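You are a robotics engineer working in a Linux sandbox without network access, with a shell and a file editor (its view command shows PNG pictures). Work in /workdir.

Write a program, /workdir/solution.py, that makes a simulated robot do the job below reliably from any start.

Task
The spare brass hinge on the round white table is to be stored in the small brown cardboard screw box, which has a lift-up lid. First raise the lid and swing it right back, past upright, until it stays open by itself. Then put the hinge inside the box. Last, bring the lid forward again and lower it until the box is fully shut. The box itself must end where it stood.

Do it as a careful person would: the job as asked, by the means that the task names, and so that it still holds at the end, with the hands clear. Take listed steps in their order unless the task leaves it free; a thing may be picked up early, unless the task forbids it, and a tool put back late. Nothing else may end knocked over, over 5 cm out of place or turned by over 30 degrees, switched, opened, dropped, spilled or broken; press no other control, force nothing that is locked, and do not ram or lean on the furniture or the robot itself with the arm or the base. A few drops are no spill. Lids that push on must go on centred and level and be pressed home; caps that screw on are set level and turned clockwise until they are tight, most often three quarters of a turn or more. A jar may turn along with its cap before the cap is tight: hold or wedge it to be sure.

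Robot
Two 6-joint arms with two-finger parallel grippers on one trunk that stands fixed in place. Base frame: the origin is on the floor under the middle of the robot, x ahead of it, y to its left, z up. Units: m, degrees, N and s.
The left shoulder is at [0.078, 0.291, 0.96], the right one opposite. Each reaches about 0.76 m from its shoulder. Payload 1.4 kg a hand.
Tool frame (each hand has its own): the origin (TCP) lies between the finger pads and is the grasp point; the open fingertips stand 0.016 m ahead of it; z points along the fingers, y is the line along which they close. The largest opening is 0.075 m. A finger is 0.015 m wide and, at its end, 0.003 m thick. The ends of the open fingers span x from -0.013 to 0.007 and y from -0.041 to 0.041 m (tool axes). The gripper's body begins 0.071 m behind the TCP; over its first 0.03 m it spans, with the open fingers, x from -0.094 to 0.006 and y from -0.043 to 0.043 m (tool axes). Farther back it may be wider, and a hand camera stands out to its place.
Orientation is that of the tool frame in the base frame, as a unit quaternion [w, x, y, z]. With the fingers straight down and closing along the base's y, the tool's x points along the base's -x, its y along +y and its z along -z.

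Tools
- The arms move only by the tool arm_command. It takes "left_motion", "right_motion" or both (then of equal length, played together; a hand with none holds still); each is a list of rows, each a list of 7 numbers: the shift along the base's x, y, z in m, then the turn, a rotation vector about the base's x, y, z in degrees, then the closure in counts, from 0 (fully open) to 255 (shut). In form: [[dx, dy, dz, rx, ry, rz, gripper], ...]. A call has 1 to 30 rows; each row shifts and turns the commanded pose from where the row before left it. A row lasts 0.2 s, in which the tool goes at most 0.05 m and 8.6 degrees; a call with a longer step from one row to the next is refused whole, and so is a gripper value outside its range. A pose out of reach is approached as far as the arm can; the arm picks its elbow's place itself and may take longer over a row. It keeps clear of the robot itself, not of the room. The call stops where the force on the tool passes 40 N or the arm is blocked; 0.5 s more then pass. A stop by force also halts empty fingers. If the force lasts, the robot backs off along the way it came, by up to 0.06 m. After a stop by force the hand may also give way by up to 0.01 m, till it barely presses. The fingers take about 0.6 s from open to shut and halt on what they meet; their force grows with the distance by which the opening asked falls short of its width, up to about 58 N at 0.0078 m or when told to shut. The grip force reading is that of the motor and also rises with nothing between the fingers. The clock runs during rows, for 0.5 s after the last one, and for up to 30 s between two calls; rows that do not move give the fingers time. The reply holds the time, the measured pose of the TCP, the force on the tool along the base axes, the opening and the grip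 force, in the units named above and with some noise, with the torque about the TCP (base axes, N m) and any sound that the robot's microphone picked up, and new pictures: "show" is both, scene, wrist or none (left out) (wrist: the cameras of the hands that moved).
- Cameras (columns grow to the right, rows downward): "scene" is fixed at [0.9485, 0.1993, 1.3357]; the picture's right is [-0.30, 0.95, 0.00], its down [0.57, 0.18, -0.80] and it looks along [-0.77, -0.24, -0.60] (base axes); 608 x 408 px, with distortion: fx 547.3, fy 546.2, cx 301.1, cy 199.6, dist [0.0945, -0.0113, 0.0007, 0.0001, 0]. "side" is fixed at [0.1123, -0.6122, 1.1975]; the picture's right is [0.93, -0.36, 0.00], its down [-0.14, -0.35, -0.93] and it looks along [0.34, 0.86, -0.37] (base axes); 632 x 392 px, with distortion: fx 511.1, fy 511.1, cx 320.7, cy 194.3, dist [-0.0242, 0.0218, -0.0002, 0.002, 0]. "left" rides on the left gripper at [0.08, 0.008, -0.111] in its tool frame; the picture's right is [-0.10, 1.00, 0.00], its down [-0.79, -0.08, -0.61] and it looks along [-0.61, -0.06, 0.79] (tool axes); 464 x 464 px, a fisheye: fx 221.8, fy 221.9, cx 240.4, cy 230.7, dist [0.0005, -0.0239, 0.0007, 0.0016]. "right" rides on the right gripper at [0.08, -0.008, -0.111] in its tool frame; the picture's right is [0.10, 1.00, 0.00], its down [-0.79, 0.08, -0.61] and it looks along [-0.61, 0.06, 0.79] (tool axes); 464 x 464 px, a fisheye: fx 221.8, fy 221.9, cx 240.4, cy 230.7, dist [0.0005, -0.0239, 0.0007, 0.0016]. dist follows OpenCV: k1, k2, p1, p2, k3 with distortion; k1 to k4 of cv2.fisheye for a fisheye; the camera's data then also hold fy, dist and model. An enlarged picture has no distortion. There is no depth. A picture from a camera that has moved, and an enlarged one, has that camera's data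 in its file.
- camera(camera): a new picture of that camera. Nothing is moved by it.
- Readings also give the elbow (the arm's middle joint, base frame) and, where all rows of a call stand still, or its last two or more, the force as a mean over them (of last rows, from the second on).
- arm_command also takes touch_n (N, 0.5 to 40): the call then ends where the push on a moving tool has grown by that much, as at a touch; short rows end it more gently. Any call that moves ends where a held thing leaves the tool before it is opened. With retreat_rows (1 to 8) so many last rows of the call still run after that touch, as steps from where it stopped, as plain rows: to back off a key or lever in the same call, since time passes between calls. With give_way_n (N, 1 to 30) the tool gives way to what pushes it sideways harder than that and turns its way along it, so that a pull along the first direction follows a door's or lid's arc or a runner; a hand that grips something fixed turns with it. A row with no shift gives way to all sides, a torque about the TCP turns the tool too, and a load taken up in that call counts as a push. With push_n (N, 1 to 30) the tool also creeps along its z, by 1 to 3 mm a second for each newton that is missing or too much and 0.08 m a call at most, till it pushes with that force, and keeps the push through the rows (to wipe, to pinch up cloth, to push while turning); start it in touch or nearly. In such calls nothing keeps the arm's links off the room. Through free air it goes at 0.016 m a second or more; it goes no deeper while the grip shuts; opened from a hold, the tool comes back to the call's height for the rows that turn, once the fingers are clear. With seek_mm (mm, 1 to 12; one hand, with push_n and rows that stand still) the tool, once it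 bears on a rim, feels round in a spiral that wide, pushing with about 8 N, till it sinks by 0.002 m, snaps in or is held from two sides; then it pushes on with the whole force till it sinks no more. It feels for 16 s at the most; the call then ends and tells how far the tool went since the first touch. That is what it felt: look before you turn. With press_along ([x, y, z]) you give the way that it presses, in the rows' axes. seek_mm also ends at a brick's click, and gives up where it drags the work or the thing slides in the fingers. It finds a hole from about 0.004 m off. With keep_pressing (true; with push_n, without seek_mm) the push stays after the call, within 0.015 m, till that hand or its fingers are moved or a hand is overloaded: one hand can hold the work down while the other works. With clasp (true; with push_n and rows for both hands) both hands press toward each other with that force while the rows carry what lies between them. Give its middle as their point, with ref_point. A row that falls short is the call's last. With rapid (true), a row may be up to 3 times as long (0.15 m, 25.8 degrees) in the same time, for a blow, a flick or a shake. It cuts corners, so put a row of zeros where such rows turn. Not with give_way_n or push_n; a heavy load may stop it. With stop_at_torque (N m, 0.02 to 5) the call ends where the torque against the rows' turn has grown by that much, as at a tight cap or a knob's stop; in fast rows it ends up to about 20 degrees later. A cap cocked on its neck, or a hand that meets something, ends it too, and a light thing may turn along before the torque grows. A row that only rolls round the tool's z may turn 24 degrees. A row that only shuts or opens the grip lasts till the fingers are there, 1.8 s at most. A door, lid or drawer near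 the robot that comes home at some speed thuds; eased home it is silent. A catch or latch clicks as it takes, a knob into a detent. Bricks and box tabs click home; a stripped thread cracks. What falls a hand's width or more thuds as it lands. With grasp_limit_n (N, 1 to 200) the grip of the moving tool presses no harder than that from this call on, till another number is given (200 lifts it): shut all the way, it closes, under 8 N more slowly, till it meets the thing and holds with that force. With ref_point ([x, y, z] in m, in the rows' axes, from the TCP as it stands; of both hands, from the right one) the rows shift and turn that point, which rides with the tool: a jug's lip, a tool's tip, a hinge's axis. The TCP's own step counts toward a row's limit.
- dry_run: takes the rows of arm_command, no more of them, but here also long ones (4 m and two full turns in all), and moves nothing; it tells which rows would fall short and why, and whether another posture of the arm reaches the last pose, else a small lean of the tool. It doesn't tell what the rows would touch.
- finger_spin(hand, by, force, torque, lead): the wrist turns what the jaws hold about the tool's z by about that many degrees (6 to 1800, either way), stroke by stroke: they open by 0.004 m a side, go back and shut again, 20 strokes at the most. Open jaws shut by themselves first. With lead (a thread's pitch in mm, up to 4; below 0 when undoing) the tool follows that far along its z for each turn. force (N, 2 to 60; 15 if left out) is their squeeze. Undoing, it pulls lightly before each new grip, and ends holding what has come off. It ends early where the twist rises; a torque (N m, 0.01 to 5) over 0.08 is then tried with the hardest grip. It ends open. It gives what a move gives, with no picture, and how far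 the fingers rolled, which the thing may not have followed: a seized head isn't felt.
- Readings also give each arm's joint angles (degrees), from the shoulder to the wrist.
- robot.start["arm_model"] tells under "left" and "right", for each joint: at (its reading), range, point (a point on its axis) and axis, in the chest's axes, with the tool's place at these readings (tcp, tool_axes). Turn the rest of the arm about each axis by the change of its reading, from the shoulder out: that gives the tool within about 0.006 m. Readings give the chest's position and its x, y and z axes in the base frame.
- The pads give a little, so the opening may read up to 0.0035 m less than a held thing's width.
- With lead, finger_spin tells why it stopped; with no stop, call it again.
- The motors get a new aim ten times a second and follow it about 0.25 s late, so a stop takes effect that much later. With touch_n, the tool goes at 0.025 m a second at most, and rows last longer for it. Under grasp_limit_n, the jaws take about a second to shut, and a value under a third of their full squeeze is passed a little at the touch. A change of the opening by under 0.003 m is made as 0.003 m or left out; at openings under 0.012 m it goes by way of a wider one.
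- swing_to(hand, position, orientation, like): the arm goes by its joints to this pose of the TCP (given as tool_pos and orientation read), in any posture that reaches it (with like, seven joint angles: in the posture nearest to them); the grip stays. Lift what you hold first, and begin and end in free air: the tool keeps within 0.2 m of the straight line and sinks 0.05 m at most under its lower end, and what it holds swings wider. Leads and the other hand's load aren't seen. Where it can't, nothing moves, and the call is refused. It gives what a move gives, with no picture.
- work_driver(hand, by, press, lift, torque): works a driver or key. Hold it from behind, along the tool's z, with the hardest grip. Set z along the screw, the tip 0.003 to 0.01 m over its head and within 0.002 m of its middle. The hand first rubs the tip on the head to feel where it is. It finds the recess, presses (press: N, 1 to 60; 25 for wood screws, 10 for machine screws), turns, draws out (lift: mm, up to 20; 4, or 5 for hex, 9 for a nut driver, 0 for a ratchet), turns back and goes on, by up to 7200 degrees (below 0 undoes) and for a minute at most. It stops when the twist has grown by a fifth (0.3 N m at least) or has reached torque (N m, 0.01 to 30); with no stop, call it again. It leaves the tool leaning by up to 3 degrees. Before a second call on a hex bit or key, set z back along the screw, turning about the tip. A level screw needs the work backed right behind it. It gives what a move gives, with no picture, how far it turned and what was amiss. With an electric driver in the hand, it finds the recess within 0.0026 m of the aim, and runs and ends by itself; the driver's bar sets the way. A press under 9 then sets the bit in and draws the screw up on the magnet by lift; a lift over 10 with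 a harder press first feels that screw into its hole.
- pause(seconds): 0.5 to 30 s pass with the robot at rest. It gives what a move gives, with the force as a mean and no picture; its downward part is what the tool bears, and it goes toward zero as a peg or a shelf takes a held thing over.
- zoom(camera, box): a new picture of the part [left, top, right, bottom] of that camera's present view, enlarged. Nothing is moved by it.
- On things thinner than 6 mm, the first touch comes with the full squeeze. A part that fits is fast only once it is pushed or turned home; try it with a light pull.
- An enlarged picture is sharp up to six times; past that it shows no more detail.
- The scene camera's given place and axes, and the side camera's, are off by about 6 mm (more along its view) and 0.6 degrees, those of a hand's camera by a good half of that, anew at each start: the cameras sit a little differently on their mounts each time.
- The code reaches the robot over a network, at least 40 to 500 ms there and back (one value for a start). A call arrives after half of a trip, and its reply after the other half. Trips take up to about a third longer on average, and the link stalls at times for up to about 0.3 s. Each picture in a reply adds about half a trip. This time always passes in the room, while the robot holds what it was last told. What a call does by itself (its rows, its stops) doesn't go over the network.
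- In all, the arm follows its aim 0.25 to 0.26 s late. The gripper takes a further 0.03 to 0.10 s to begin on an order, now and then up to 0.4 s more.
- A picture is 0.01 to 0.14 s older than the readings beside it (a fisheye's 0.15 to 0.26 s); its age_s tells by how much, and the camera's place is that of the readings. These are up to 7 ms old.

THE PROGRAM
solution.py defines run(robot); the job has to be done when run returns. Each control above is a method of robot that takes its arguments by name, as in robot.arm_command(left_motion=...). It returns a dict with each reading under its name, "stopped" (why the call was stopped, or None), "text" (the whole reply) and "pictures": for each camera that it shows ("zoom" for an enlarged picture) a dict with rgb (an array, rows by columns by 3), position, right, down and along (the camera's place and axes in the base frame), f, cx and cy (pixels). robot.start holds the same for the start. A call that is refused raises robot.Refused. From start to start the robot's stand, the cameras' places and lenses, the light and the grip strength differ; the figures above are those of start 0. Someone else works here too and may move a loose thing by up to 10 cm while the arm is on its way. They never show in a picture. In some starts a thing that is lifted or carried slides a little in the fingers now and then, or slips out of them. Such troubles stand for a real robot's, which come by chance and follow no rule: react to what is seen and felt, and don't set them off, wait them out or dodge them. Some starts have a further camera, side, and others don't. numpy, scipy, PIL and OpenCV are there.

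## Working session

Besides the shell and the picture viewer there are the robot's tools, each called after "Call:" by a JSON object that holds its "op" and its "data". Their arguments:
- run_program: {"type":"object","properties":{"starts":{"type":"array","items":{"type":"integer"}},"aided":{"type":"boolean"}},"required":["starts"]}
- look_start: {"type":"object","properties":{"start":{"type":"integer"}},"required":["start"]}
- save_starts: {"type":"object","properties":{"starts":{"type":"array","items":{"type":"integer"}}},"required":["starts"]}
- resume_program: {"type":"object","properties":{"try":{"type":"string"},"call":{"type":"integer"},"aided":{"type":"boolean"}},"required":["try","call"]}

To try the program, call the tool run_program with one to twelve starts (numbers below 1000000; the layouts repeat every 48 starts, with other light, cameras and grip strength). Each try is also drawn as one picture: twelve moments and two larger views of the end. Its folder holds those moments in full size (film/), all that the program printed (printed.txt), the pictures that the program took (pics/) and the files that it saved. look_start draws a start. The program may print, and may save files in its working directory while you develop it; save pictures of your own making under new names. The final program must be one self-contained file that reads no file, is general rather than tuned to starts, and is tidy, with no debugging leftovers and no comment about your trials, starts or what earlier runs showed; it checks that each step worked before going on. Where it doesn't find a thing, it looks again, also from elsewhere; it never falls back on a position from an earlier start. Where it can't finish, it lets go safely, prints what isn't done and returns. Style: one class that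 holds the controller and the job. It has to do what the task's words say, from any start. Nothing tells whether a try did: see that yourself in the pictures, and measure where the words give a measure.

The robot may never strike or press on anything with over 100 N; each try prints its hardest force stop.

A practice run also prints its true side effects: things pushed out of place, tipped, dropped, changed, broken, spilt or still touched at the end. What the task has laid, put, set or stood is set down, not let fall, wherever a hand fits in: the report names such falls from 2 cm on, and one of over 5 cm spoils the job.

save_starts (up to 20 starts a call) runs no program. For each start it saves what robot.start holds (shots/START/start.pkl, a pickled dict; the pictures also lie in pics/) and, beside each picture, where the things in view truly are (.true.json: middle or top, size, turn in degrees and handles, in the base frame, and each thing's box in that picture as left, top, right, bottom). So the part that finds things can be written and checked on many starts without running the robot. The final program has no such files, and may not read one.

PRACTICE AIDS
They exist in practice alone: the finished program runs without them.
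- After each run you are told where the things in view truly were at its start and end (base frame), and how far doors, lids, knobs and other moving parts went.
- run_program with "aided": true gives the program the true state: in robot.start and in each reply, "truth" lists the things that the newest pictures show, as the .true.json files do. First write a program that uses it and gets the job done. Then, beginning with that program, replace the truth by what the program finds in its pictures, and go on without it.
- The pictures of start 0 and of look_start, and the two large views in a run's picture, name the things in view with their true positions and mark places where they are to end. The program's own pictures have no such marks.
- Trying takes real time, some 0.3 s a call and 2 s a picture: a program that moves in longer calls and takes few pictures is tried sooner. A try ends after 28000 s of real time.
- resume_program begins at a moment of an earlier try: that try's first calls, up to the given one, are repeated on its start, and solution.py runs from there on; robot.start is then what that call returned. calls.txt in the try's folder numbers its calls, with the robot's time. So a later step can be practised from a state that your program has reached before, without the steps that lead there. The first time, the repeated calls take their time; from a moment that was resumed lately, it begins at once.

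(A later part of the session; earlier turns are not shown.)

Call:
{"op": "run_program", "data": {"starts": [59,12,13,14], "aided": true}}

```text
start 59: the program ran to its end; ended at 206 s after 133 calls; force stops 0; side effects: none; picture: runs/042_start59/film.png
truly, at the start (base frame, m): screw box lid middle [0.408, 0.069, 0.771], turned to -0.0 degrees (shut 0.0, open 150.0); hinge middle [0.47, -0.076, 0.723], turned 90.0 degrees; brown screw box middle [0.41, 0.07, 0.745], turned 120.0 degrees; screw box flap middle [0.446, 0.091, 0.77], turned to 4.0 degrees (shut 90.0, open 0.0)
truly, at the end (base frame, m): screw box lid middle [0.408, 0.063, 0.771], turned to -0.0 degrees (shut 0.0, open 150.0); hinge middle [0.398, 0.058, 0.735], turned -147.0 degrees; brown screw box middle [0.41, 0.065, 0.745], turned 123.0 degrees; long rail middle [0.515, -0.531, 0.83], turned 180.0 degrees; short rail middle [0.36, -0.65, 0.81], turned -179.0 degrees; long rail middle [0.53, -0.528, 0.81], turned -180.0 degrees; screw box flap middle [0.445, 0.087, 0.771], turned to 1.4 degrees (shut 90.0, open 0.0); corner block middle [0.08, -0.645, 0.822], turned 98.0 degrees; corner block middle [0.005, -0.65, 0.822], turned 85.0 degrees
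truly, parts that move: screw box lid turns from 0 (shut) to 150 (open) degrees: -0 at the start, -0 to 147.6 on the way, -0 at the end; screw box flap turns from 90 (shut) to 0 (open) degrees: 4 at the start, 0 to 4 on the way, 1.4 at the end
STROKE left (70, 68) 7
LID 148.2
STROKE left (68, 55) 7
LID -0.4
The hinge is in the shut box.

start 12: the program ran to its end; ended at 468 s after 338 calls; force stops 4, the hardest at 46 N; side effects: none; picture: runs/042_start12/film.png
truly, at the start (base frame, m): screw box lid middle [0.458, 0.069, 0.771], turned to -0.0 degrees (shut 0.0, open 150.0); hinge middle [0.52, -0.076, 0.723], turned 90.0 degrees; brown screw box middle [0.46, 0.07, 0.745], turned 120.0 degrees; screw box flap middle [0.496, 0.091, 0.77], turned to 4.0 degrees (shut 90.0, open 0.0)
truly, at the end (base frame, m): screw box lid middle [0.455, 0.059, 0.771], turned to -0.0 degrees (shut 0.0, open 150.0); hinge middle [0.445, 0.055, 0.735], turned -156.0 degrees; brown screw box middle [0.457, 0.06, 0.745], turned 114.0 degrees; corner block middle [0.13, -0.645, 0.822], turned 98.0 degrees; short rail middle [0.41, -0.65, 0.81], turned -179.0 degrees; long rail middle [0.565, -0.531, 0.83], turned 180.0 degrees; long rail middle [0.58, -0.528, 0.81], turned -180.0 degrees; corner block middle [0.055, -0.65, 0.822], turned 85.0 degrees; screw box flap middle [0.495, 0.077, 0.77], turned to 3.6 degrees (shut 90.0, open 0.0)
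truly, parts that move: screw box lid turns from 0 (shut) to 150 (open) degrees: -0 at the start, -0 to 150 on the way, -0 at the end; screw box flap turns from 90 (shut) to 0 (open) degrees: 4 at the start, 3.5 to 4.1 on the way, 3.6 at the end
STROKE left (70, 68) 29
Setback: the left arm stopped: stopped in row 6 (left hand): the force on the tool passed its limit at 40 N (the readings are from after the stop); the commanded pose is now the measured one.
Setback: the left arm stopped: stopped in row 3 (left hand): the force on the tool passed its limit at 46 N (the readings are from after the stop); the commanded pose is now the measured one.
STROKE left (70, 68) 16
Setback: the lid stood at -1 degrees.
STROKE left (70, 68) 23
Setback: the lid stood at -1 degrees.
STROKE left (70, 62) 21
LID 150.1
Setback: the right arm stopped: stopped in row 7 (right hand): the held thing left the tool; the commanded pose is now the measured one.
Setback: the right arm stopped: stopped in row 20 (right hand): the held thing left the tool; the commanded pose is now the measured one.
STROKE left (70, 68) 23
LID -0.7
The hinge is in the shut box.

start 13: the program ran to its end; ended at 179 s after 135 calls; force stops 0; side effects: none; picture: runs/042_start13/film.png
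truly, at the start (base frame, m): screw box lid middle [0.372, -0.204, 0.771], turned to -0.0 degrees (shut 0.0, open 150.0); hinge middle [0.314, -0.351, 0.723], turned 45.0 degrees; brown screw box middle [0.375, -0.205, 0.745], turned 75.0 degrees; screw box flap middle [0.415, -0.216, 0.77], turned to 4.0 degrees (shut 90.0, open 0.0)
truly, at the end (base frame, m): screw box lid middle [0.37, -0.205, 0.771], turned to -0.0 degrees (shut 0.0, open 150.0); hinge middle [0.359, -0.203, 0.735], turned 167.0 degrees; brown screw box middle [0.372, -0.206, 0.745], turned 77.0 degrees; screw box flap middle [0.412, -0.215, 0.771], turned to 1.6 degrees (shut 90.0, open 0.0); wood screw middle [0.39, -0.239, 0.727], turned 76.0 degrees
truly, parts that move: screw box lid turns from 0 (shut) to 150 (open) degrees: -0 at the start, -0 to 143.1 on the way, -0 at the end; screw box flap turns from 90 (shut) to 0 (open) degrees: 4 at the start, 1.4 to 4 on the way, 1.6 at the end
STROKE left (70, 68) 24
LID 143.8
STROKE left (70, 68) 25
LID -0.4
The hinge is in the shut box.

start 14: the program ran to its end; ended at 184 s after 132 calls; force stops 0; side effects: none; picture: runs/042_start14/film.png
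truly, at the start (base frame, m): screw box lid middle [0.358, 0.019, 0.771], turned to -0.0 degrees (shut 0.0, open 150.0); hinge middle [0.42, -0.126, 0.723], turned 90.0 degrees; brown screw box middle [0.36, 0.02, 0.745], turned 120.0 degrees; screw box flap middle [0.396, 0.041, 0.77], turned to 4.0 degrees (shut 90.0, open 0.0)
truly, at the end (base frame, m): screw box lid middle [0.354, 0.02, 0.771], turned to -0.0 degrees (shut 0.0, open 150.0); hinge middle [0.344, 0.014, 0.735], turned -151.0 degrees; brown screw box middle [0.356, 0.021, 0.745], turned 119.0 degrees; long rail middle [0.465, -0.581, 0.83], turned 180.0 degrees; long rail middle [0.48, -0.578, 0.81], turned -180.0 degrees; short rail middle [0.31, -0.7, 0.81], turned -179.0 degrees; screw box flap middle [0.392, 0.041, 0.771], turned to 1.4 degrees (shut 90.0, open 0.0)
truly, parts that move: screw box lid turns from 0 (shut) to 150 (open) degrees: -0 at the start, -0 to 144.8 on the way, -0 at the end; screw box flap turns from 90 (shut) to 0 (open) degrees: 4 at the start, 0 to 4 on the way, 1.4 at the end
STROKE left (62, 50) 8
LID 145.5
STROKE right (55, 42) 11
LID -0.4
The hinge is in the shut box.
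```

```bash
cd /workdir; ls runs | tail -12; cat dev/sol.py
```

```text
040_start41
040_start50
040_start59
040_start8
041_start12
041_start13
041_start14
041_start59
042_start12
042_start13
042_start14
042_start59
"""Open the screw box, lay the brass hinge in it and shut it again.

Box and hinge are located by fitting their outlines to enlarged pictures. A fixed camera gives
the first estimate; a hand's own camera, calibrated on its fingertips, corrects that arm's
readings before every contact. Poses are 4 x 4 matrices, lengths metres, angles degrees.
"""
import itertools
from contextlib import suppress
from types import SimpleNamespace

import cv2
import numpy as np
from numpy.linalg import inv, norm
from scipy.ndimage import gaussian_filter1d, map_coordinates
from scipy.spatial.transform import Rotation

SIDES = {'left': 1, 'right': -1}
UP = np.array([0.0, 0.0, 1.0])
ATTEMPTS = 15

# Arm and gripper; points are in the tool frame.
DOWN = np.diag([-1.0, 1.0, -1.0])
JOINTS = [0, 1, 3, 4, 5, 6]
JOINT_LAG = np.array([0.2, 0.7, 0.45, 0.35, 0.3, 0.25])  # friction keeps joints this far behind
STRAIGHT_ELBOW = 32  # a straighter arm is hard to steer
OVERREACH = 6  # how far a corrected pose may pass a joint's planning limit
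WORK_DEPTHS = np.array([0.4, 0.1])  # how far under the chest a table can be worked on
TABLE_DOUBT = np.array([-0.04, 0.04])  # how far cameras may disagree on the table's height
FULL_GAP, PUSH_GAP, PICK_GAP, RELEASE_GAP, PULL_GAP = 0.075, 0.04, 0.028, 0.013, 0.004
TIP_AHEAD = 0.016
TIP_HALF_WIDTH = 0.0075
TIP_CORNER = np.array([0.0065, 0.039, 0.0155])  # outermost point of an open finger, as pictured
HAND_BULK = [(x, side * y, z) for side in (1, -1) for x, y, z in (
    *np.linspace((0.007, 0.018, 0.016), (0.006, 0.043, -0.071), 4),  # a finger's straight edge
    *np.linspace((-0.013, 0.02, 0), (-0.094, 0.043, -0.071), 12),  # its sloping back
    (0.09, 0.02, -0.095), (0.05, 0.02, -0.02))]  # the camera and its line of sight
CLEAR_SHARE = 0.55  # of an outline has to be seen to tell what a thing is
WIDEST_ZOOM = 1.05  # radians off a fisheye's axis, beyond which a picture is not enlarged

# Box frame: origin in the middle of its base, x toward the flap, y along the lid's fold.
BOX_HALF_WIDTH, BOX_HALF_LENGTH, BOX_HEIGHT = 0.035, 0.0582, 0.05
LID_PIVOT = np.array([-0.035, 0.0, 0.0514])
LID_LENGTH, CARD = 0.0647, 0.0012
FLAP_LENGTH, FLAP_HALF_WIDTH, FLAP_CORNER = 0.0236, 0.0533, 0.009
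LID_ANGLES = (0, 15, 35, 60, 90, 120, 145)  # guesses at a lid that has been moved
LID_AJAR = 5  # a lid that measures less lies on the rim
LID_BACK = 142  # the finger carries the lid this far
LID_OPEN, LID_SHUT = 138, 2  # what the lid has to measure afterwards
LEANS = ((70, 68), (70, 62), (68, 55), (62, 50), (55, 42), (50, 36))  # of the hand, before and behind the box
SCREWS_TOP = 0.012
ENTRY_ROLL = 15  # tilt of the hinge as it passes the rim
BRASS_SHARE = 0.25  # of the floor is covered once the hinge is in
BOX_DRIFT = 0.009  # a box that is farther off is pushed back
BOX_ASTRAY = 0.02  # a box that stays farther off is reported

# Hinge frame: origin in the middle of its underside, x along the knuckle.
HINGE_HALF_LENGTH, HINGE_HALF_WIDTH, LEAF, KNUCKLE_RADIUS = 0.038, 0.0305, 0.002, 0.0035


def turn(x=0.0, y=0.0, z=0.0):
    return cv2.Rodrigues(np.radians([x, y, z]))[0]


def turn_vector(rotation):
    return Rotation.from_matrix(rotation[:3, :3]).as_rotvec(degrees=True)


def turn_between(a, b):
    return Rotation.align_vectors([b / norm(b)], [a / norm(a)])[0].as_matrix()


def frame(place=(0, 0, 0), rotation=np.eye(3)):
    pose = np.eye(4)
    pose[:3, :3], pose[:3, 3] = rotation, place
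    return pose


def shift(x=0.0, y=0.0, z=0.0):
    return frame((x, y, z))


def apply(pose, points):
    return np.asarray(points) @ pose[:3, :3].T + pose[:3, 3]


def levelled(pose, pivot=None):
    """A pose turned upright about a point, or else about its own origin."""
    pivot = pose[:3, 3] if pivot is None else pivot
    return frame(pivot, turn_between(pose[:3, 2], UP)) @ frame(-pivot) @ pose


def step_between(a, b):
    """Shift and turn vector that lead from one pose to another."""
    return np.r_[b[:3, 3] - a[:3, 3], turn_vector(b @ inv(a))]


def apart(a, b):
    """Distance and angle between two poses."""
    return norm(step_between(a, b).reshape(2, 3), axis=1)


def prism(polygon, low, high):
    return np.array([[x, y, z] for z in (low, high) for x, y in polygon])


def mirrored(half):
    return [(x, side * y) for x, y in half for side in (1, -1)]


def box_shape(lid):
    """Body, lid and flap as convex solids; the flap stands out in line with the lid."""
    body = prism(mirrored([(-BOX_HALF_WIDTH, BOX_HALF_LENGTH), (BOX_HALF_WIDTH, BOX_HALF_LENGTH)]),
                 0, BOX_HEIGHT)
    top = prism(mirrored([(0, BOX_HALF_LENGTH), (LID_LENGTH, BOX_HALF_LENGTH)]), -CARD / 2, CARD / 2)
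    corner = [(FLAP_LENGTH + FLAP_CORNER * (np.cos(a) - 1), FLAP_HALF_WIDTH + FLAP_CORNER * (np.sin(a) - 1))
              for a in np.radians([0, 30, 60, 90])]
    tab = prism(mirrored([(0, FLAP_HALF_WIDTH)] + corner), -CARD / 2, CARD / 2)
    lid_pose = frame(LID_PIVOT, turn(y=-lid))
    return [body, apply(lid_pose, top), apply(lid_pose @ shift(x=LID_LENGTH), tab)]


def hinge_shape():
    """Leaves and knuckle as convex solids."""
    leaves = prism(mirrored([(-HINGE_HALF_LENGTH, HINGE_HALF_WIDTH), (HINGE_HALF_LENGTH, HINGE_HALF_WIDTH)]),
                   0, LEAF)
    ring = [(KNUCKLE_RADIUS * np.cos(a), KNUCKLE_RADIUS * (1 + np.sin(a))) for a in np.radians(range(0, 360, 45))]
    return [leaves, prism(ring, -HINGE_HALF_LENGTH, HINGE_HALF_LENGTH)[:, [2, 0, 1]]]


def camera_pose(picture):
    return frame(picture['position'], np.array([picture['right'], picture['down'], picture['along']]).T)


def project(picture, points):
    """Pixels of points given in the camera's frame."""
    x = points[:, :2] / np.maximum(points[:, 2:], 1e-3)
    r = norm(x, axis=1, keepdims=True) + 1e-9
    if picture.get('model') == 'fisheye':
        a = np.arctan(r)
        x = x * a / r * np.polyval([*picture['dist'][::-1], 1], a * a)
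    elif picture.get('model') == 'radial':
        x = x * np.polyval([picture['dist'][1], picture['dist'][0], 1], np.minimum(r * r, 1))
    return x * [picture['f'], picture.get('fy', picture['f'])] + [picture['cx'], picture['cy']]


def sight_line(picture, pixel):
    """Unit direction of a pixel of an enlarged picture, in the camera's frame."""
    line = np.array([pixel[0] - picture['cx'], pixel[1] - picture['cy'], picture['f']])
    return line / norm(line)


def analyse(picture, pose):
    """A picture taken from a pose, balanced on the white table, with brownness, brightness and glare."""
    image = cv2.GaussianBlur(picture['rgb'].astype(np.float32), (0, 0), 0.7)
    bright = image.mean(2)
    brown = (image[..., 0] - image[..., 2]) / (bright + 8)
    table = bright >= np.percentile(bright, 70)
    table &= abs(brown - np.percentile(brown[table], 25)) < 0.05
    image /= np.maximum(np.median(image[table], 0), 1)
    bright = image.mean(2)
    brown = (image[..., 0] - image[..., 2]) / (bright + 0.05)
    glare = np.clip((bright - 1.04) / 0.1, 0, 1) * (picture['rgb'].max(2) > 235)
    patches = cv2.connectedComponents(np.pad(glare > 0.3, 1, constant_values=True).astype(np.uint8))[1]
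    glare[patches[1:-1, 1:-1] == patches[0, 0]] = 0  # what runs out of the picture is well lit table
    return SimpleNamespace(picture=picture, pose=pose, image=image, bright=bright, brown=brown,
                           mask=(brown > 0.3) & (bright > 0.12), glare=glare)


def pixels(view, pose, points):
    return project(view.picture, apply(inv(view.pose) @ pose, points))


def blacked_out(view, pose, solids):
    """The view without what lies at or behind these solids."""
    rgb = view.picture['rgb'].copy()
    for solid in solids:
        hull = cv2.convexHull(pixels(view, pose, solid).astype(np.int32))
        cv2.polylines(cv2.fillConvexPoly(rgb, hull, (0, 0, 0)), [hull], True, (0, 0, 0), 7)
    return analyse({**view.picture, 'rgb': rgb}, view.pose)


def blobs(view, gap):
    """Hulls of the brown patches that lie on the table, the best surrounded first."""
    patch = np.ones((gap, gap), np.uint8)
    mask = cv2.morphologyEx(view.mask.astype(np.uint8), cv2.MORPH_CLOSE, patch)
    table = (abs(view.brown) < 0.18) & (view.bright > 0.45)
    found = []
    for contour in cv2.findContours(mask, cv2.RETR_LIST, cv2.CHAIN_APPROX_SIMPLE)[0]:
        hull = cv2.convexHull(contour)
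        if cv2.contourArea(contour, oriented=True) < -6 * gap ** 2:
            near = cv2.dilate(cv2.fillConvexPoly(np.zeros_like(mask), hull, 1), patch)
            share = table[cv2.dilate(near, patch) > near]
            if share.size and share.mean() > 0.45:
                found.append((share.mean(), hull))
    return [hull for _, hull in sorted(found, key=lambda item: -item[0])]


def blob_poses(view, hull, solids):
    """Upright poses, one for each heading, in which the solids have the blob's place and size."""
    def measure(polygon):
        m = cv2.moments(polygon)
        return sight_line(view.picture, (m['m10'] / m['m00'], m['m01'] / m['m00'])), np.sqrt(m['m00'])

    line, size = measure(hull)
    corners = np.concatenate(solids)
    for heading in range(0, 360, 15):
        place = line * 0.5
        for _ in range(3):
            pose = frame(apply(view.pose, place), turn(z=heading))
            own_line, own_size = measure(cv2.convexHull(pixels(view, pose, corners).astype(np.float32)))
            place = turn_between(own_line, line) @ place * own_size / size
        yield frame(apply(view.pose, place), turn(z=heading))


def align(view, pose, solids, reach):
    """Slide the silhouette by up to reach pixels onto the brown area; gives score and pose."""
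    evidence = np.select([view.mask | (view.glare > 0.5), view.bright < 0.25], [1, 0], -1).astype(np.float32)[::2, ::2]
    shape = np.zeros(evidence.shape, np.uint8)
    for solid in solids:
        cv2.fillConvexPoly(shape, cv2.convexHull(np.round(pixels(view, pose, solid) / 2).astype(np.int32)), 1)
    template = 1.5 * shape - 0.5 * cv2.dilate(shape, np.ones((15, 15), np.uint8))
    scores = cv2.matchTemplate(np.pad(evidence, reach // 2), template.astype(np.float32), cv2.TM_CCORR)
    row, column = np.unravel_index(scores.argmax(), scores.shape)
    middle = apply(inv(view.pose) @ pose, np.concatenate(solids).mean(0))
    offset = np.array([2 * column - reach, 2 * row - reach, 0]) * middle[2] / view.picture['f']
    return scores.max(), view.pose @ frame(rotation=turn_between(middle, middle + offset)) @ inv(view.pose) @ pose


def outline(solids):
    """Samples on the joint outline of projected solids: weights of their corners, outward normals."""
    hulls, first = [], 0
    for corners in solids:
        order = cv2.convexHull(corners.astype(np.float32), returnPoints=False).ravel()
        starts = corners[order]
        sides = np.roll(starts, -1, 0) - starts
        normals = sides[:, ::-1] * [1, -1] / (norm(sides, axis=1, keepdims=True) + 1e-9)
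        normals *= np.sign(((starts - starts.mean(0)) * normals).sum())
        hulls.append((order + first, starts, sides, normals))
        first += len(corners)
    unit, weights, outward = np.eye(first), [], []
    for hull in hulls:
        for i, j, start, side, normal in zip(hull[0], np.roll(hull[0], -1), *hull[1:]):
            count = int(min(norm(side), 1500) / 5)
            along = (np.arange(count)[:, None] + 0.5) / max(count, 1)
            for other in hulls:
                if other is not hull:
                    beyond = (start + along * side + 0.2 * normal) @ other[3].T - (other[1] * other[3]).sum(1)
                    along = along[beyond.max(1) > 0]
            weights.extend((1 - along) * unit[i] + along * unit[j])
            outward.extend([normal] * len(along))
    return np.reshape(weights, (-1, first)), np.reshape(outward, (-1, 2))


def find_edges(view, points, normals, reach):
    """Distance along each normal to a step from brown to table, and whether there is one."""
    steps = np.arange(-reach - 5, reach + 5.01, 0.5)
    lines = (points[:, None] + steps[None, :, None] * normals[:, None]).T[::-1].transpose(0, 2, 1)
    brown, glare, *colour = (map_coordinates(layer, lines, order=1, mode='nearest')
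                             for layer in (view.brown, view.glare, *view.image.transpose(2, 0, 1)))
    colour = np.stack(colour, -1)
    brown = np.clip((brown - 0.15) / 0.25, glare, 1)
    drop = gaussian_filter1d(brown[:, :-12] - brown[:, 12:], 1.5, axis=1)
    drop = (drop * (1 - 0.3 * (steps[6:-6] / (reach + 2)) ** 2))[:, 4:-4]
    rows, best = np.arange(len(points)), drop.argmax(1) + 10
    profile = colour[rows[:, None], best[:, None] + np.arange(-7, 8)]
    profile = profile - profile[:, -1:]
    inside = (profile * profile[:, :1]).sum(2) / ((profile[:, :1] ** 2).sum(2) + 1e-9)
    distance = steps[best - 7] + (np.clip(inside, 0, 1).sum(1) - 0.5) / 2
    edge = points + distance[:, None] * normals
    framed = (edge > 4).all(1) & (edge < np.array(view.brown.shape[::-1]) - 5).all(1)
    return distance, framed & (drop.max(1) > 0.5) & (colour[rows, best + 9].mean(1) > 0.33)


def fit_outline(view, shape, pose, angles, spread, swivel):
    """Fit a pose, and the shape's own angles, to the edges; spread is how far each may stray.

    The fit sets out from the pose turned by swivel: a wall seen edge-on can trap it on the wrong side.
    """
    middle = np.concatenate(shape(*angles)).mean(0)

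    def varied(x):
        rotation = turn(*x[:3])
        return pose @ frame(middle - rotation @ middle + x[3:6] / 1000, rotation), np.add(angles, x[6:])

    def solids(x):
        moved, own = varied(x)
        return [pixels(view, moved, solid) for solid in shape(*own)]

    x, firmness = swivel * np.eye(len(spread))[2], np.diag(1.0 / np.square(spread))
    for reach in (30, 20, 12, 6, 4, 4):
        weights, normals = outline(solids(x))
        if len(weights) < 20:
            return None
        points = weights @ np.concatenate(solids(x))
        distance, seen = find_edges(view, points, normals, reach)
        slopes = np.stack([((weights @ np.concatenate(solids(x + 0.01 * unit)) - points) * normals).sum(1) / 0.01
                           for unit in np.eye(len(x))], 1)
        change, scale = np.zeros(len(x)), reach / 5
        for _ in range(8):
            trust = seen / (scale ** 2 + (distance - slopes @ change) ** 2) / 2
            change = np.linalg.solve(slopes.T @ (trust[:, None] * slopes) + firmness,
                                     slopes.T @ (trust * distance) - firmness @ x)
        x += change
    pose, angles = varied(x)
    tolerance = max(1.2, 0.0005 * view.picture['f'] / norm(pose[:3, 3] - view.pose[:3, 3]))
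    agreeing = seen & (abs(distance - slopes @ change) < tolerance)
    return SimpleNamespace(pose=pose, angles=angles, count=agreeing.sum(), share=agreeing.mean(),
                           purity=agreeing.sum() / max(seen.sum(), 1))
< truncated lines 322-739 >
...[hinge_shape] = 0
        self.hinge = self.on_table(fit.pose)
        self.correct(hand, fit.pose, self.hinge)

    def hinge_in_box(self, plan):
        """Look into the box from above for a broad patch of brass; the screws there are narrow."""
        hand = plan.hand
        self.rise(hand)
        self.follow(hand, [self.raised(hand, self.box @ shift(z=0.08) @ plan.bed @ plan.grasp, 0.04)])
        self.see_box(hand)
        view = self.aim_at(hand, self.box, box_shape(0)[0], 0.1)
        x, y = np.meshgrid(np.arange(-28, 29), np.arange(-48, 49))
        floor = np.column_stack([x.ravel() / 1000, y.ravel() / 1000, np.full(x.size, SCREWS_TOP)])
        spots = pixels(view, self.box, floor).T[::-1]
        brown, bright = (map_coordinates(layer, spots, order=1).reshape(x.shape) for layer in (view.brown, view.bright))
        brass = ((brown > 0.5) | (bright > 0.8)).astype(np.uint8)
        return cv2.morphologyEx(brass, cv2.MORPH_OPEN, np.ones((9, 9), np.uint8)).mean() > BRASS_SHARE

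    # ---- The lid

    def finger_pose(self, plan, angle, opening, out=0.0, lean=None):
        """Pose of the open hand whose lower finger, coming from one end of the box, touches the lid.

        It opens the lid from under the flap and shuts it by the lid's own outer face.
        """
        side = SIDES[plan.hand]
        lean = lean or np.interp(angle, (60, 150), plan.leans)
        rotation = turn(z=side * np.interp(angle, (60, 150), (5, 0))) @ turn(x=-side * lean) @ DOWN
        edge = [TIP_HALF_WIDTH if opening else -TIP_HALF_WIDTH, side * FULL_GAP / 2, TIP_AHEAD]
        radius = np.interp(angle, (0, 30), (0.0775, 0.073)) if opening else 0.054
        touch = LID_PIVOT + turn(y=-angle) @ [radius, side * (0.042 + out), 0]
        return self.box @ frame(touch - rotation @ edge, rotation)

    def plan_stroke(self, first, last, opening):
        """Choose the hand, and how flat it lies in front of and behind the box.

        The poses lead from beside the lid along its arc, off it again and to a place for a last look.
        """
        plans = [SimpleNamespace(hand=hand, leans=leans) for hand in SIDES for leans in LEANS]
        for plan in plans:
            clear = last - 15 if opening else last + 20
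            plan.poses = [shift(z=0.03) @ self.finger_pose(plan, first, opening, 0.07),
                          *(self.finger_pose(plan, angle, opening, out) for angle, out in (
                              (first, 0.04), (first, 0), (80, 0), (last, 0), (clear, 0), (clear, 0.06))),
                          self.finger_pose(plan, 60, True, 0.07, lean=40)]
            plan.room = self.margin(plan.hand, *plan.poses)
            plan.rating = min(plan.room, 6) + sum(plan.leans) / 20 + plan.room / 100
        plan = self.choose(plans)
        if plan is None:
            raise RuntimeError('the lid was out of reach')
        return plan

    def stroke(self, plan, lead, last, opening):
        """Bring the finger in at this lead from the lid's present angle, and carry the lid along its arc."""
        hand = plan.hand
        self.follow(hand, [self.raised(hand, plan.poses[0], 0.05), plan.poses[0]])
        self.see_box(hand)
        first = lead + (self.lid if self.lid > LID_AJAR else 0)
        self.settle(hand, self.finger_pose(plan, first, opening, 0.04))
        self.see_box(hand, stray=(2, 8))
        self.settle(hand, self.finger_pose(plan, first, opening, 0.025))
        self.lid_known = False
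        self.follow(hand, [self.finger_pose(plan, first, opening)], 0.005)
        arc = np.linspace(first, last, 2 + int(abs(last - first) / 4))[1:]
        self.follow(hand, [self.finger_pose(plan, angle, opening) for angle in arc])
        self.follow(hand, plan.poses[-3:-1], 0.01)

    def swing_lid(self, opening):
        """Swing the lid wide open or shut, and measure it; after a stroke that broke off, only measure it."""
        lead, last = (-10, LID_BACK) if opening else (24, -2)
        plan = self.plan_stroke(self.lid + lead, last, opening)
        hand = plan.hand
        self.arms[hand].gap = FULL_GAP
        self.calibrate(hand, apply(self.box, (0, SIDES[hand] * 0.19, 0)))
        if self.lid_known:
            self.stroke(plan, lead, last, opening)
        self.follow(hand, plan.poses[-1:])
        self.see_box(hand, LID_ANGLES)
        self.lid_known = True
        if self.lid < LID_OPEN if opening else self.lid > LID_SHUT:
            raise RuntimeError(f'the lid stood at {self.lid:.0f} degrees')

    # ---- The hinge

    def clearance(self, pose):
        """How far the hand in this pose keeps from the box and its open lid."""
        x, y, z = apply(inv(self.box) @ pose, HAND_BULK).T
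        top = BOX_HEIGHT + np.maximum(LID_PIVOT[0] - x, 0) * np.tan(np.radians(180 - LID_OPEN))
        back = LID_PIVOT[0] - LID_LENGTH - FLAP_LENGTH
        return np.max([abs(y) - BOX_HALF_LENGTH, x - BOX_HALF_WIDTH, back - x, z - top], 0).min()

    def plan_transfer(self):
        """Choose the hand, its pose on the knuckle (hinge frame) and the hinge's pose in the box."""
        plans = []
        for hand, heading, pitch in itertools.product(SIDES, (0, 180), (0, 10, -10, 20, 30)):
            rotation = turn(z=heading) @ turn(y=-pitch) @ DOWN
            grasp = frame(LEAF * UP - rotation @ [0.005 * np.sign(pitch), 0, TIP_AHEAD], rotation)
            at_hinge = [shift(z=lift) @ self.hinge @ grasp for lift in (0.08, 0, 0.08)]
            reach = min(self.margin(hand, *at_hinge[:2]), 1000 * self.clearance(at_hinge[1]))
            for way, roll in itertools.product((90, -90), (ENTRY_ROLL, -ENTRY_ROLL)) if reach > 0 else ():
                bed = frame(rotation=turn(y=-roll) @ turn(z=way))
                at_box = [shift(z=lift) @ self.box @ bed @ grasp for lift in (0.09, 0.02)]
                room = min(reach, self.margin(hand, *at_box))
                plans.append(SimpleNamespace(hand=hand, grasp=grasp, bed=bed, poses=at_hinge + at_box, room=room,
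                                             rating=min(room, 12) + min(room, 40) / 50 - abs(pitch) / 5))
        return self.choose(plans)

    def plan_pull(self, hand, aside):
        """Poses in which a leaning fingertip comes down on the hinge and draws it toward the shoulder and aside."""
        heading = turn_between(np.array([1.0, 0, 0]), (self.hinge[:3, 3] - self.arms[hand].points[1]) * [1, 1, 0])
        rotation = heading @ turn(y=-35) @ DOWN
        touch = self.hinge[:3, 3] + LEAF * UP - rotation @ [TIP_HALF_WIDTH, 0, TIP_AHEAD]
        poses = [frame(touch + heading @ place, rotation) for place in (
            (0.015, aside, 0.06), (0.015, aside, 0.025), (0.015, aside, -0.006), (0.01, aside, -0.003),
            (-0.05, 3 * aside, -0.003), (-0.05, 3 * aside, 0.05))]
        clearance = min(map(self.clearance, poses))
        return SimpleNamespace(hand=hand, aside=aside, poses=poses, rating=min(clearance, 0.03) - abs(aside) / 4,
                               room=min(self.margin(hand, *poses), 1000 * clearance))

    def draw_hinge_near(self):
        """Pull in a hinge that is too far off, or too close to the box, to be grasped."""
        plan = self.choose(self.plan_pull(hand, aside) for hand in SIDES for aside in (0, 0.012, -0.012))
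        if plan is None:
            raise RuntimeError('the hinge was out of reach')
        hand = plan.hand
        self.calibrate(hand, plan.poses[-1][:3, 3] - [0, 0, 0.07])
        self.arms[hand].gap = PULL_GAP
        for stage in (0, 1):
            self.follow(hand, [plan.poses[stage]], 0.015)
            self.see_hinge(hand)
            plan = self.plan_pull(hand, plan.aside)
        self.lower(hand, plan.poses[2])
        self.follow(hand, plan.poses[3:], 0.005)

    def see_grasp(self, plan):
        """Measure how the hinge sits in the hand."""
        fit = self.track(plan.hand, hinge_shape, self.tool(plan.hand) @ inv(plan.held), stray=(3, 6))
        if not self.holding(plan.hand):
            raise RuntimeError('the hand was empty')
        if not fit:
            raise RuntimeError('the hinge did not sit well in the hand')
        plan.held = inv(fit.pose) @ self.tool(plan.hand)

    def pick_hinge(self, plan):
        """Come down by stages, looking at each, and lift the hinge by its knuckle."""
        hand = plan.hand
        self.arms[hand].gap = PICK_GAP
        self.follow(hand, [self.raised(hand, shift(z=0.08) @ self.hinge @ plan.grasp, 0.02)])
        for height, stray in ((0.05, (4, 20)), (0.02, (2, 8))):
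            self.see_hinge(hand, stray)
            self.follow(hand, [shift(z=height) @ self.hinge @ plan.grasp], 0.01)
        self.see_hinge(hand, (2, 8))
        self.lower(hand, shift(z=-0.006) @ self.hinge @ plan.grasp)
        self.grip(hand, 0)
        plan.held, plan.source = plan.grasp, self.reading(hand)
        self.transfer = plan
        self.follow(hand, [shift(z=0.04) @ self.hinge @ plan.grasp], 0.008)
        self.see_grasp(plan)

    def put_hinge(self, plan):
        """The hinge is almost as wide as the box, so it goes in tilted, low edge first."""
        hand = plan.hand

        def over_box(height, toward_high_edge=0.0, along=0.0):
            return self.box @ shift(-toward_high_edge * np.sign(plan.bed[0, 2]), along, height) @ plan.bed @ plan.held

        droop = HINGE_HALF_WIDTH * abs(plan.bed[0, 2])
        clear = BOX_HEIGHT + droop
        self.arms[hand].offset, self.arms[hand].twist = plan.correction
        beside = 0.12 * np.sign(apply(inv(self.box), self.tool(hand)[:3, 3])[1])
        self.follow(hand, [shift(z=0.075) @ self.hinge @ plan.grasp, over_box(clear + 0.03, along=beside)], 0.015)
        self.see_grasp(plan)
        for height, stray in ((0.032, (2, 10)), (0.018, (1.5, 5))):
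            self.follow(hand, [over_box(clear + height, 0.003)], 0.01)
            self.see_box(hand, None, stray, (self.tool(hand) @ inv(plan.held), hinge_shape()))
        for height, offset in ((BOX_HEIGHT + 0.002, 0.003), (BOX_HEIGHT - droop - 0.006, -0.002)):
            if not self.lower(hand, over_box(height, offset)):
                raise RuntimeError("the hinge caught on the box's rim")
        self.lower(hand, over_box(SCREWS_TOP + droop, 0.001))
        self.grip(hand, RELEASE_GAP)
        self.withdraw(hand)

    def store_hinge(self):
        """Bring the hinge into the box, unless an earlier attempt has left it there."""
        if self.transfer and self.hinge_in_box(self.transfer):
            return
        self.find_hinge()
        plan = self.plan_transfer()
        if plan is None:
            self.draw_hinge_near()
            raise RuntimeError('the hinge could not be grasped where it lay, and was pulled nearer')
        self.calibrate(plan.hand, self.hinge[:3, 3])
        self.hinge_in_box(plan)  # this look corrects the hand for the box
        plan.correction = self.arms[plan.hand].offset, self.arms[plan.hand].twist
        self.pick_hinge(plan)
        self.put_hinge(plan)
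        if not self.hinge_in_box(plan):
            raise RuntimeError('the hinge was not seen in the box')

    # ---- The box's place

    def plan_push(self, side, depth):
        """Choose how two fingertips push the wall that faces this way and lies so far from the box's middle."""
        plans = []
        for hand, (facing, pitch), roll in itertools.product(SIDES, ((1, 0), (1, 25), (-1, 30)), (0, 20, -20)):
            rotation = turn(x=roll) @ turn(y=pitch) @ turn(z=90 - 90 * facing) @ DOWN
            touch = frame([depth, 0, 0.03] - rotation @ [facing * TIP_HALF_WIDTH, 0, TIP_AHEAD], rotation)
            poses = [box @ frame(rotation=turn(z=side)) @ shift(gap, 0, lift) @ touch for box, gap, lift in (
                (self.box, 0.02, 0.07), (self.box, 0.02, 0), (self.home, 0, 0), (self.home, 0.015, 0),
                (self.home, 0.015, 0.07))]
            room = self.margin(hand, *poses)
            plans.append(SimpleNamespace(hand=hand, poses=poses, room=room, rating=min(room, 15) - abs(roll) / 5))
        plan = self.choose(plans)
        if plan is None:
            raise RuntimeError('the wall of the box was out of reach')
        return plan

    def push_box(self, plan):
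        hand = plan.hand
        self.calibrate(hand, apply(self.box, (0, SIDES[hand] * 0.19, 0)))
        self.arms[hand].gap = PUSH_GAP
        self.follow(hand, [self.raised(hand, plan.poses[0], 0.05), plan.poses[0]])
        self.see_box(hand)
        self.settle(hand, plan.poses[0])
        if self.lower(hand, plan.poses[1]):
            self.follow(hand, plan.poses[2:], 0.004)

    def restore_box(self):
        """Check that the box stands where it stood, and push it back if it has been nudged away."""
        x, y, _ = apply(inv(self.home), self.box[:3, 3])
        if max(abs(y), -x) > BOX_DRIFT:
            wall = (90 * np.sign(y), BOX_HALF_LENGTH) if abs(y) > -x else (180, BOX_HALF_WIDTH)
            self.push_box(self.plan_push(*wall))
            raise RuntimeError('the box had been nudged and was pushed back')
        if np.hypot(x, y) > BOX_ASTRAY:
            raise RuntimeError('the box stood too far forward')

    # ---- The job

    def let_go(self):
        """Lay a hinge that is still held back where it was taken, and draw both hands away."""
        self.come_to_rest()
        for hand, arm in self.arms.items():
            if self.holding(hand):
                source = self.as_true(hand, self.transfer.source)
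                self.rise(hand, 0.11)
                self.follow(hand, [shift(z=0.08) @ source, shift(z=0.02) @ source], 0.015)
                self.lower(hand, source)
            if arm.gap == 0:
                self.grip(hand, RELEASE_GAP)
            with suppress(RuntimeError):
                self.withdraw(hand)
            self.park(hand)

    def persist(self, step):
        """Try a step, each time from parked hands and a new look at the box, until it has worked."""
        self.setbacks = []
        while len(self.setbacks) < ATTEMPTS:
            try:
                if self.box is not None:
                    self.let_go()
                self.find_box()
                step()
                return True
            except (RuntimeError, self.robot.Refused) as mishap:
                self.setbacks.append(str(mishap))
                print(f'Setback: {mishap}.')
        return False

    def run(self):
        steps = [('opening the lid', lambda: self.swing_lid(opening=True)),
                 ('putting the hinge into the box', self.store_hinge),
                 ('shutting the lid', lambda: self.swing_lid(opening=False)),
                 ('leaving the box where it stood', self.restore_box)]
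        while steps and self.persist(steps[0][1]):
            steps.pop(0)
        if steps:
            with suppress(RuntimeError, self.robot.Refused):
                self.let_go()
        print('Not done: ' + ', '.join(name for name, _ in steps) if steps else 'The hinge is in the shut box.')


def run(robot):
    HingeJob(robot).run()
```

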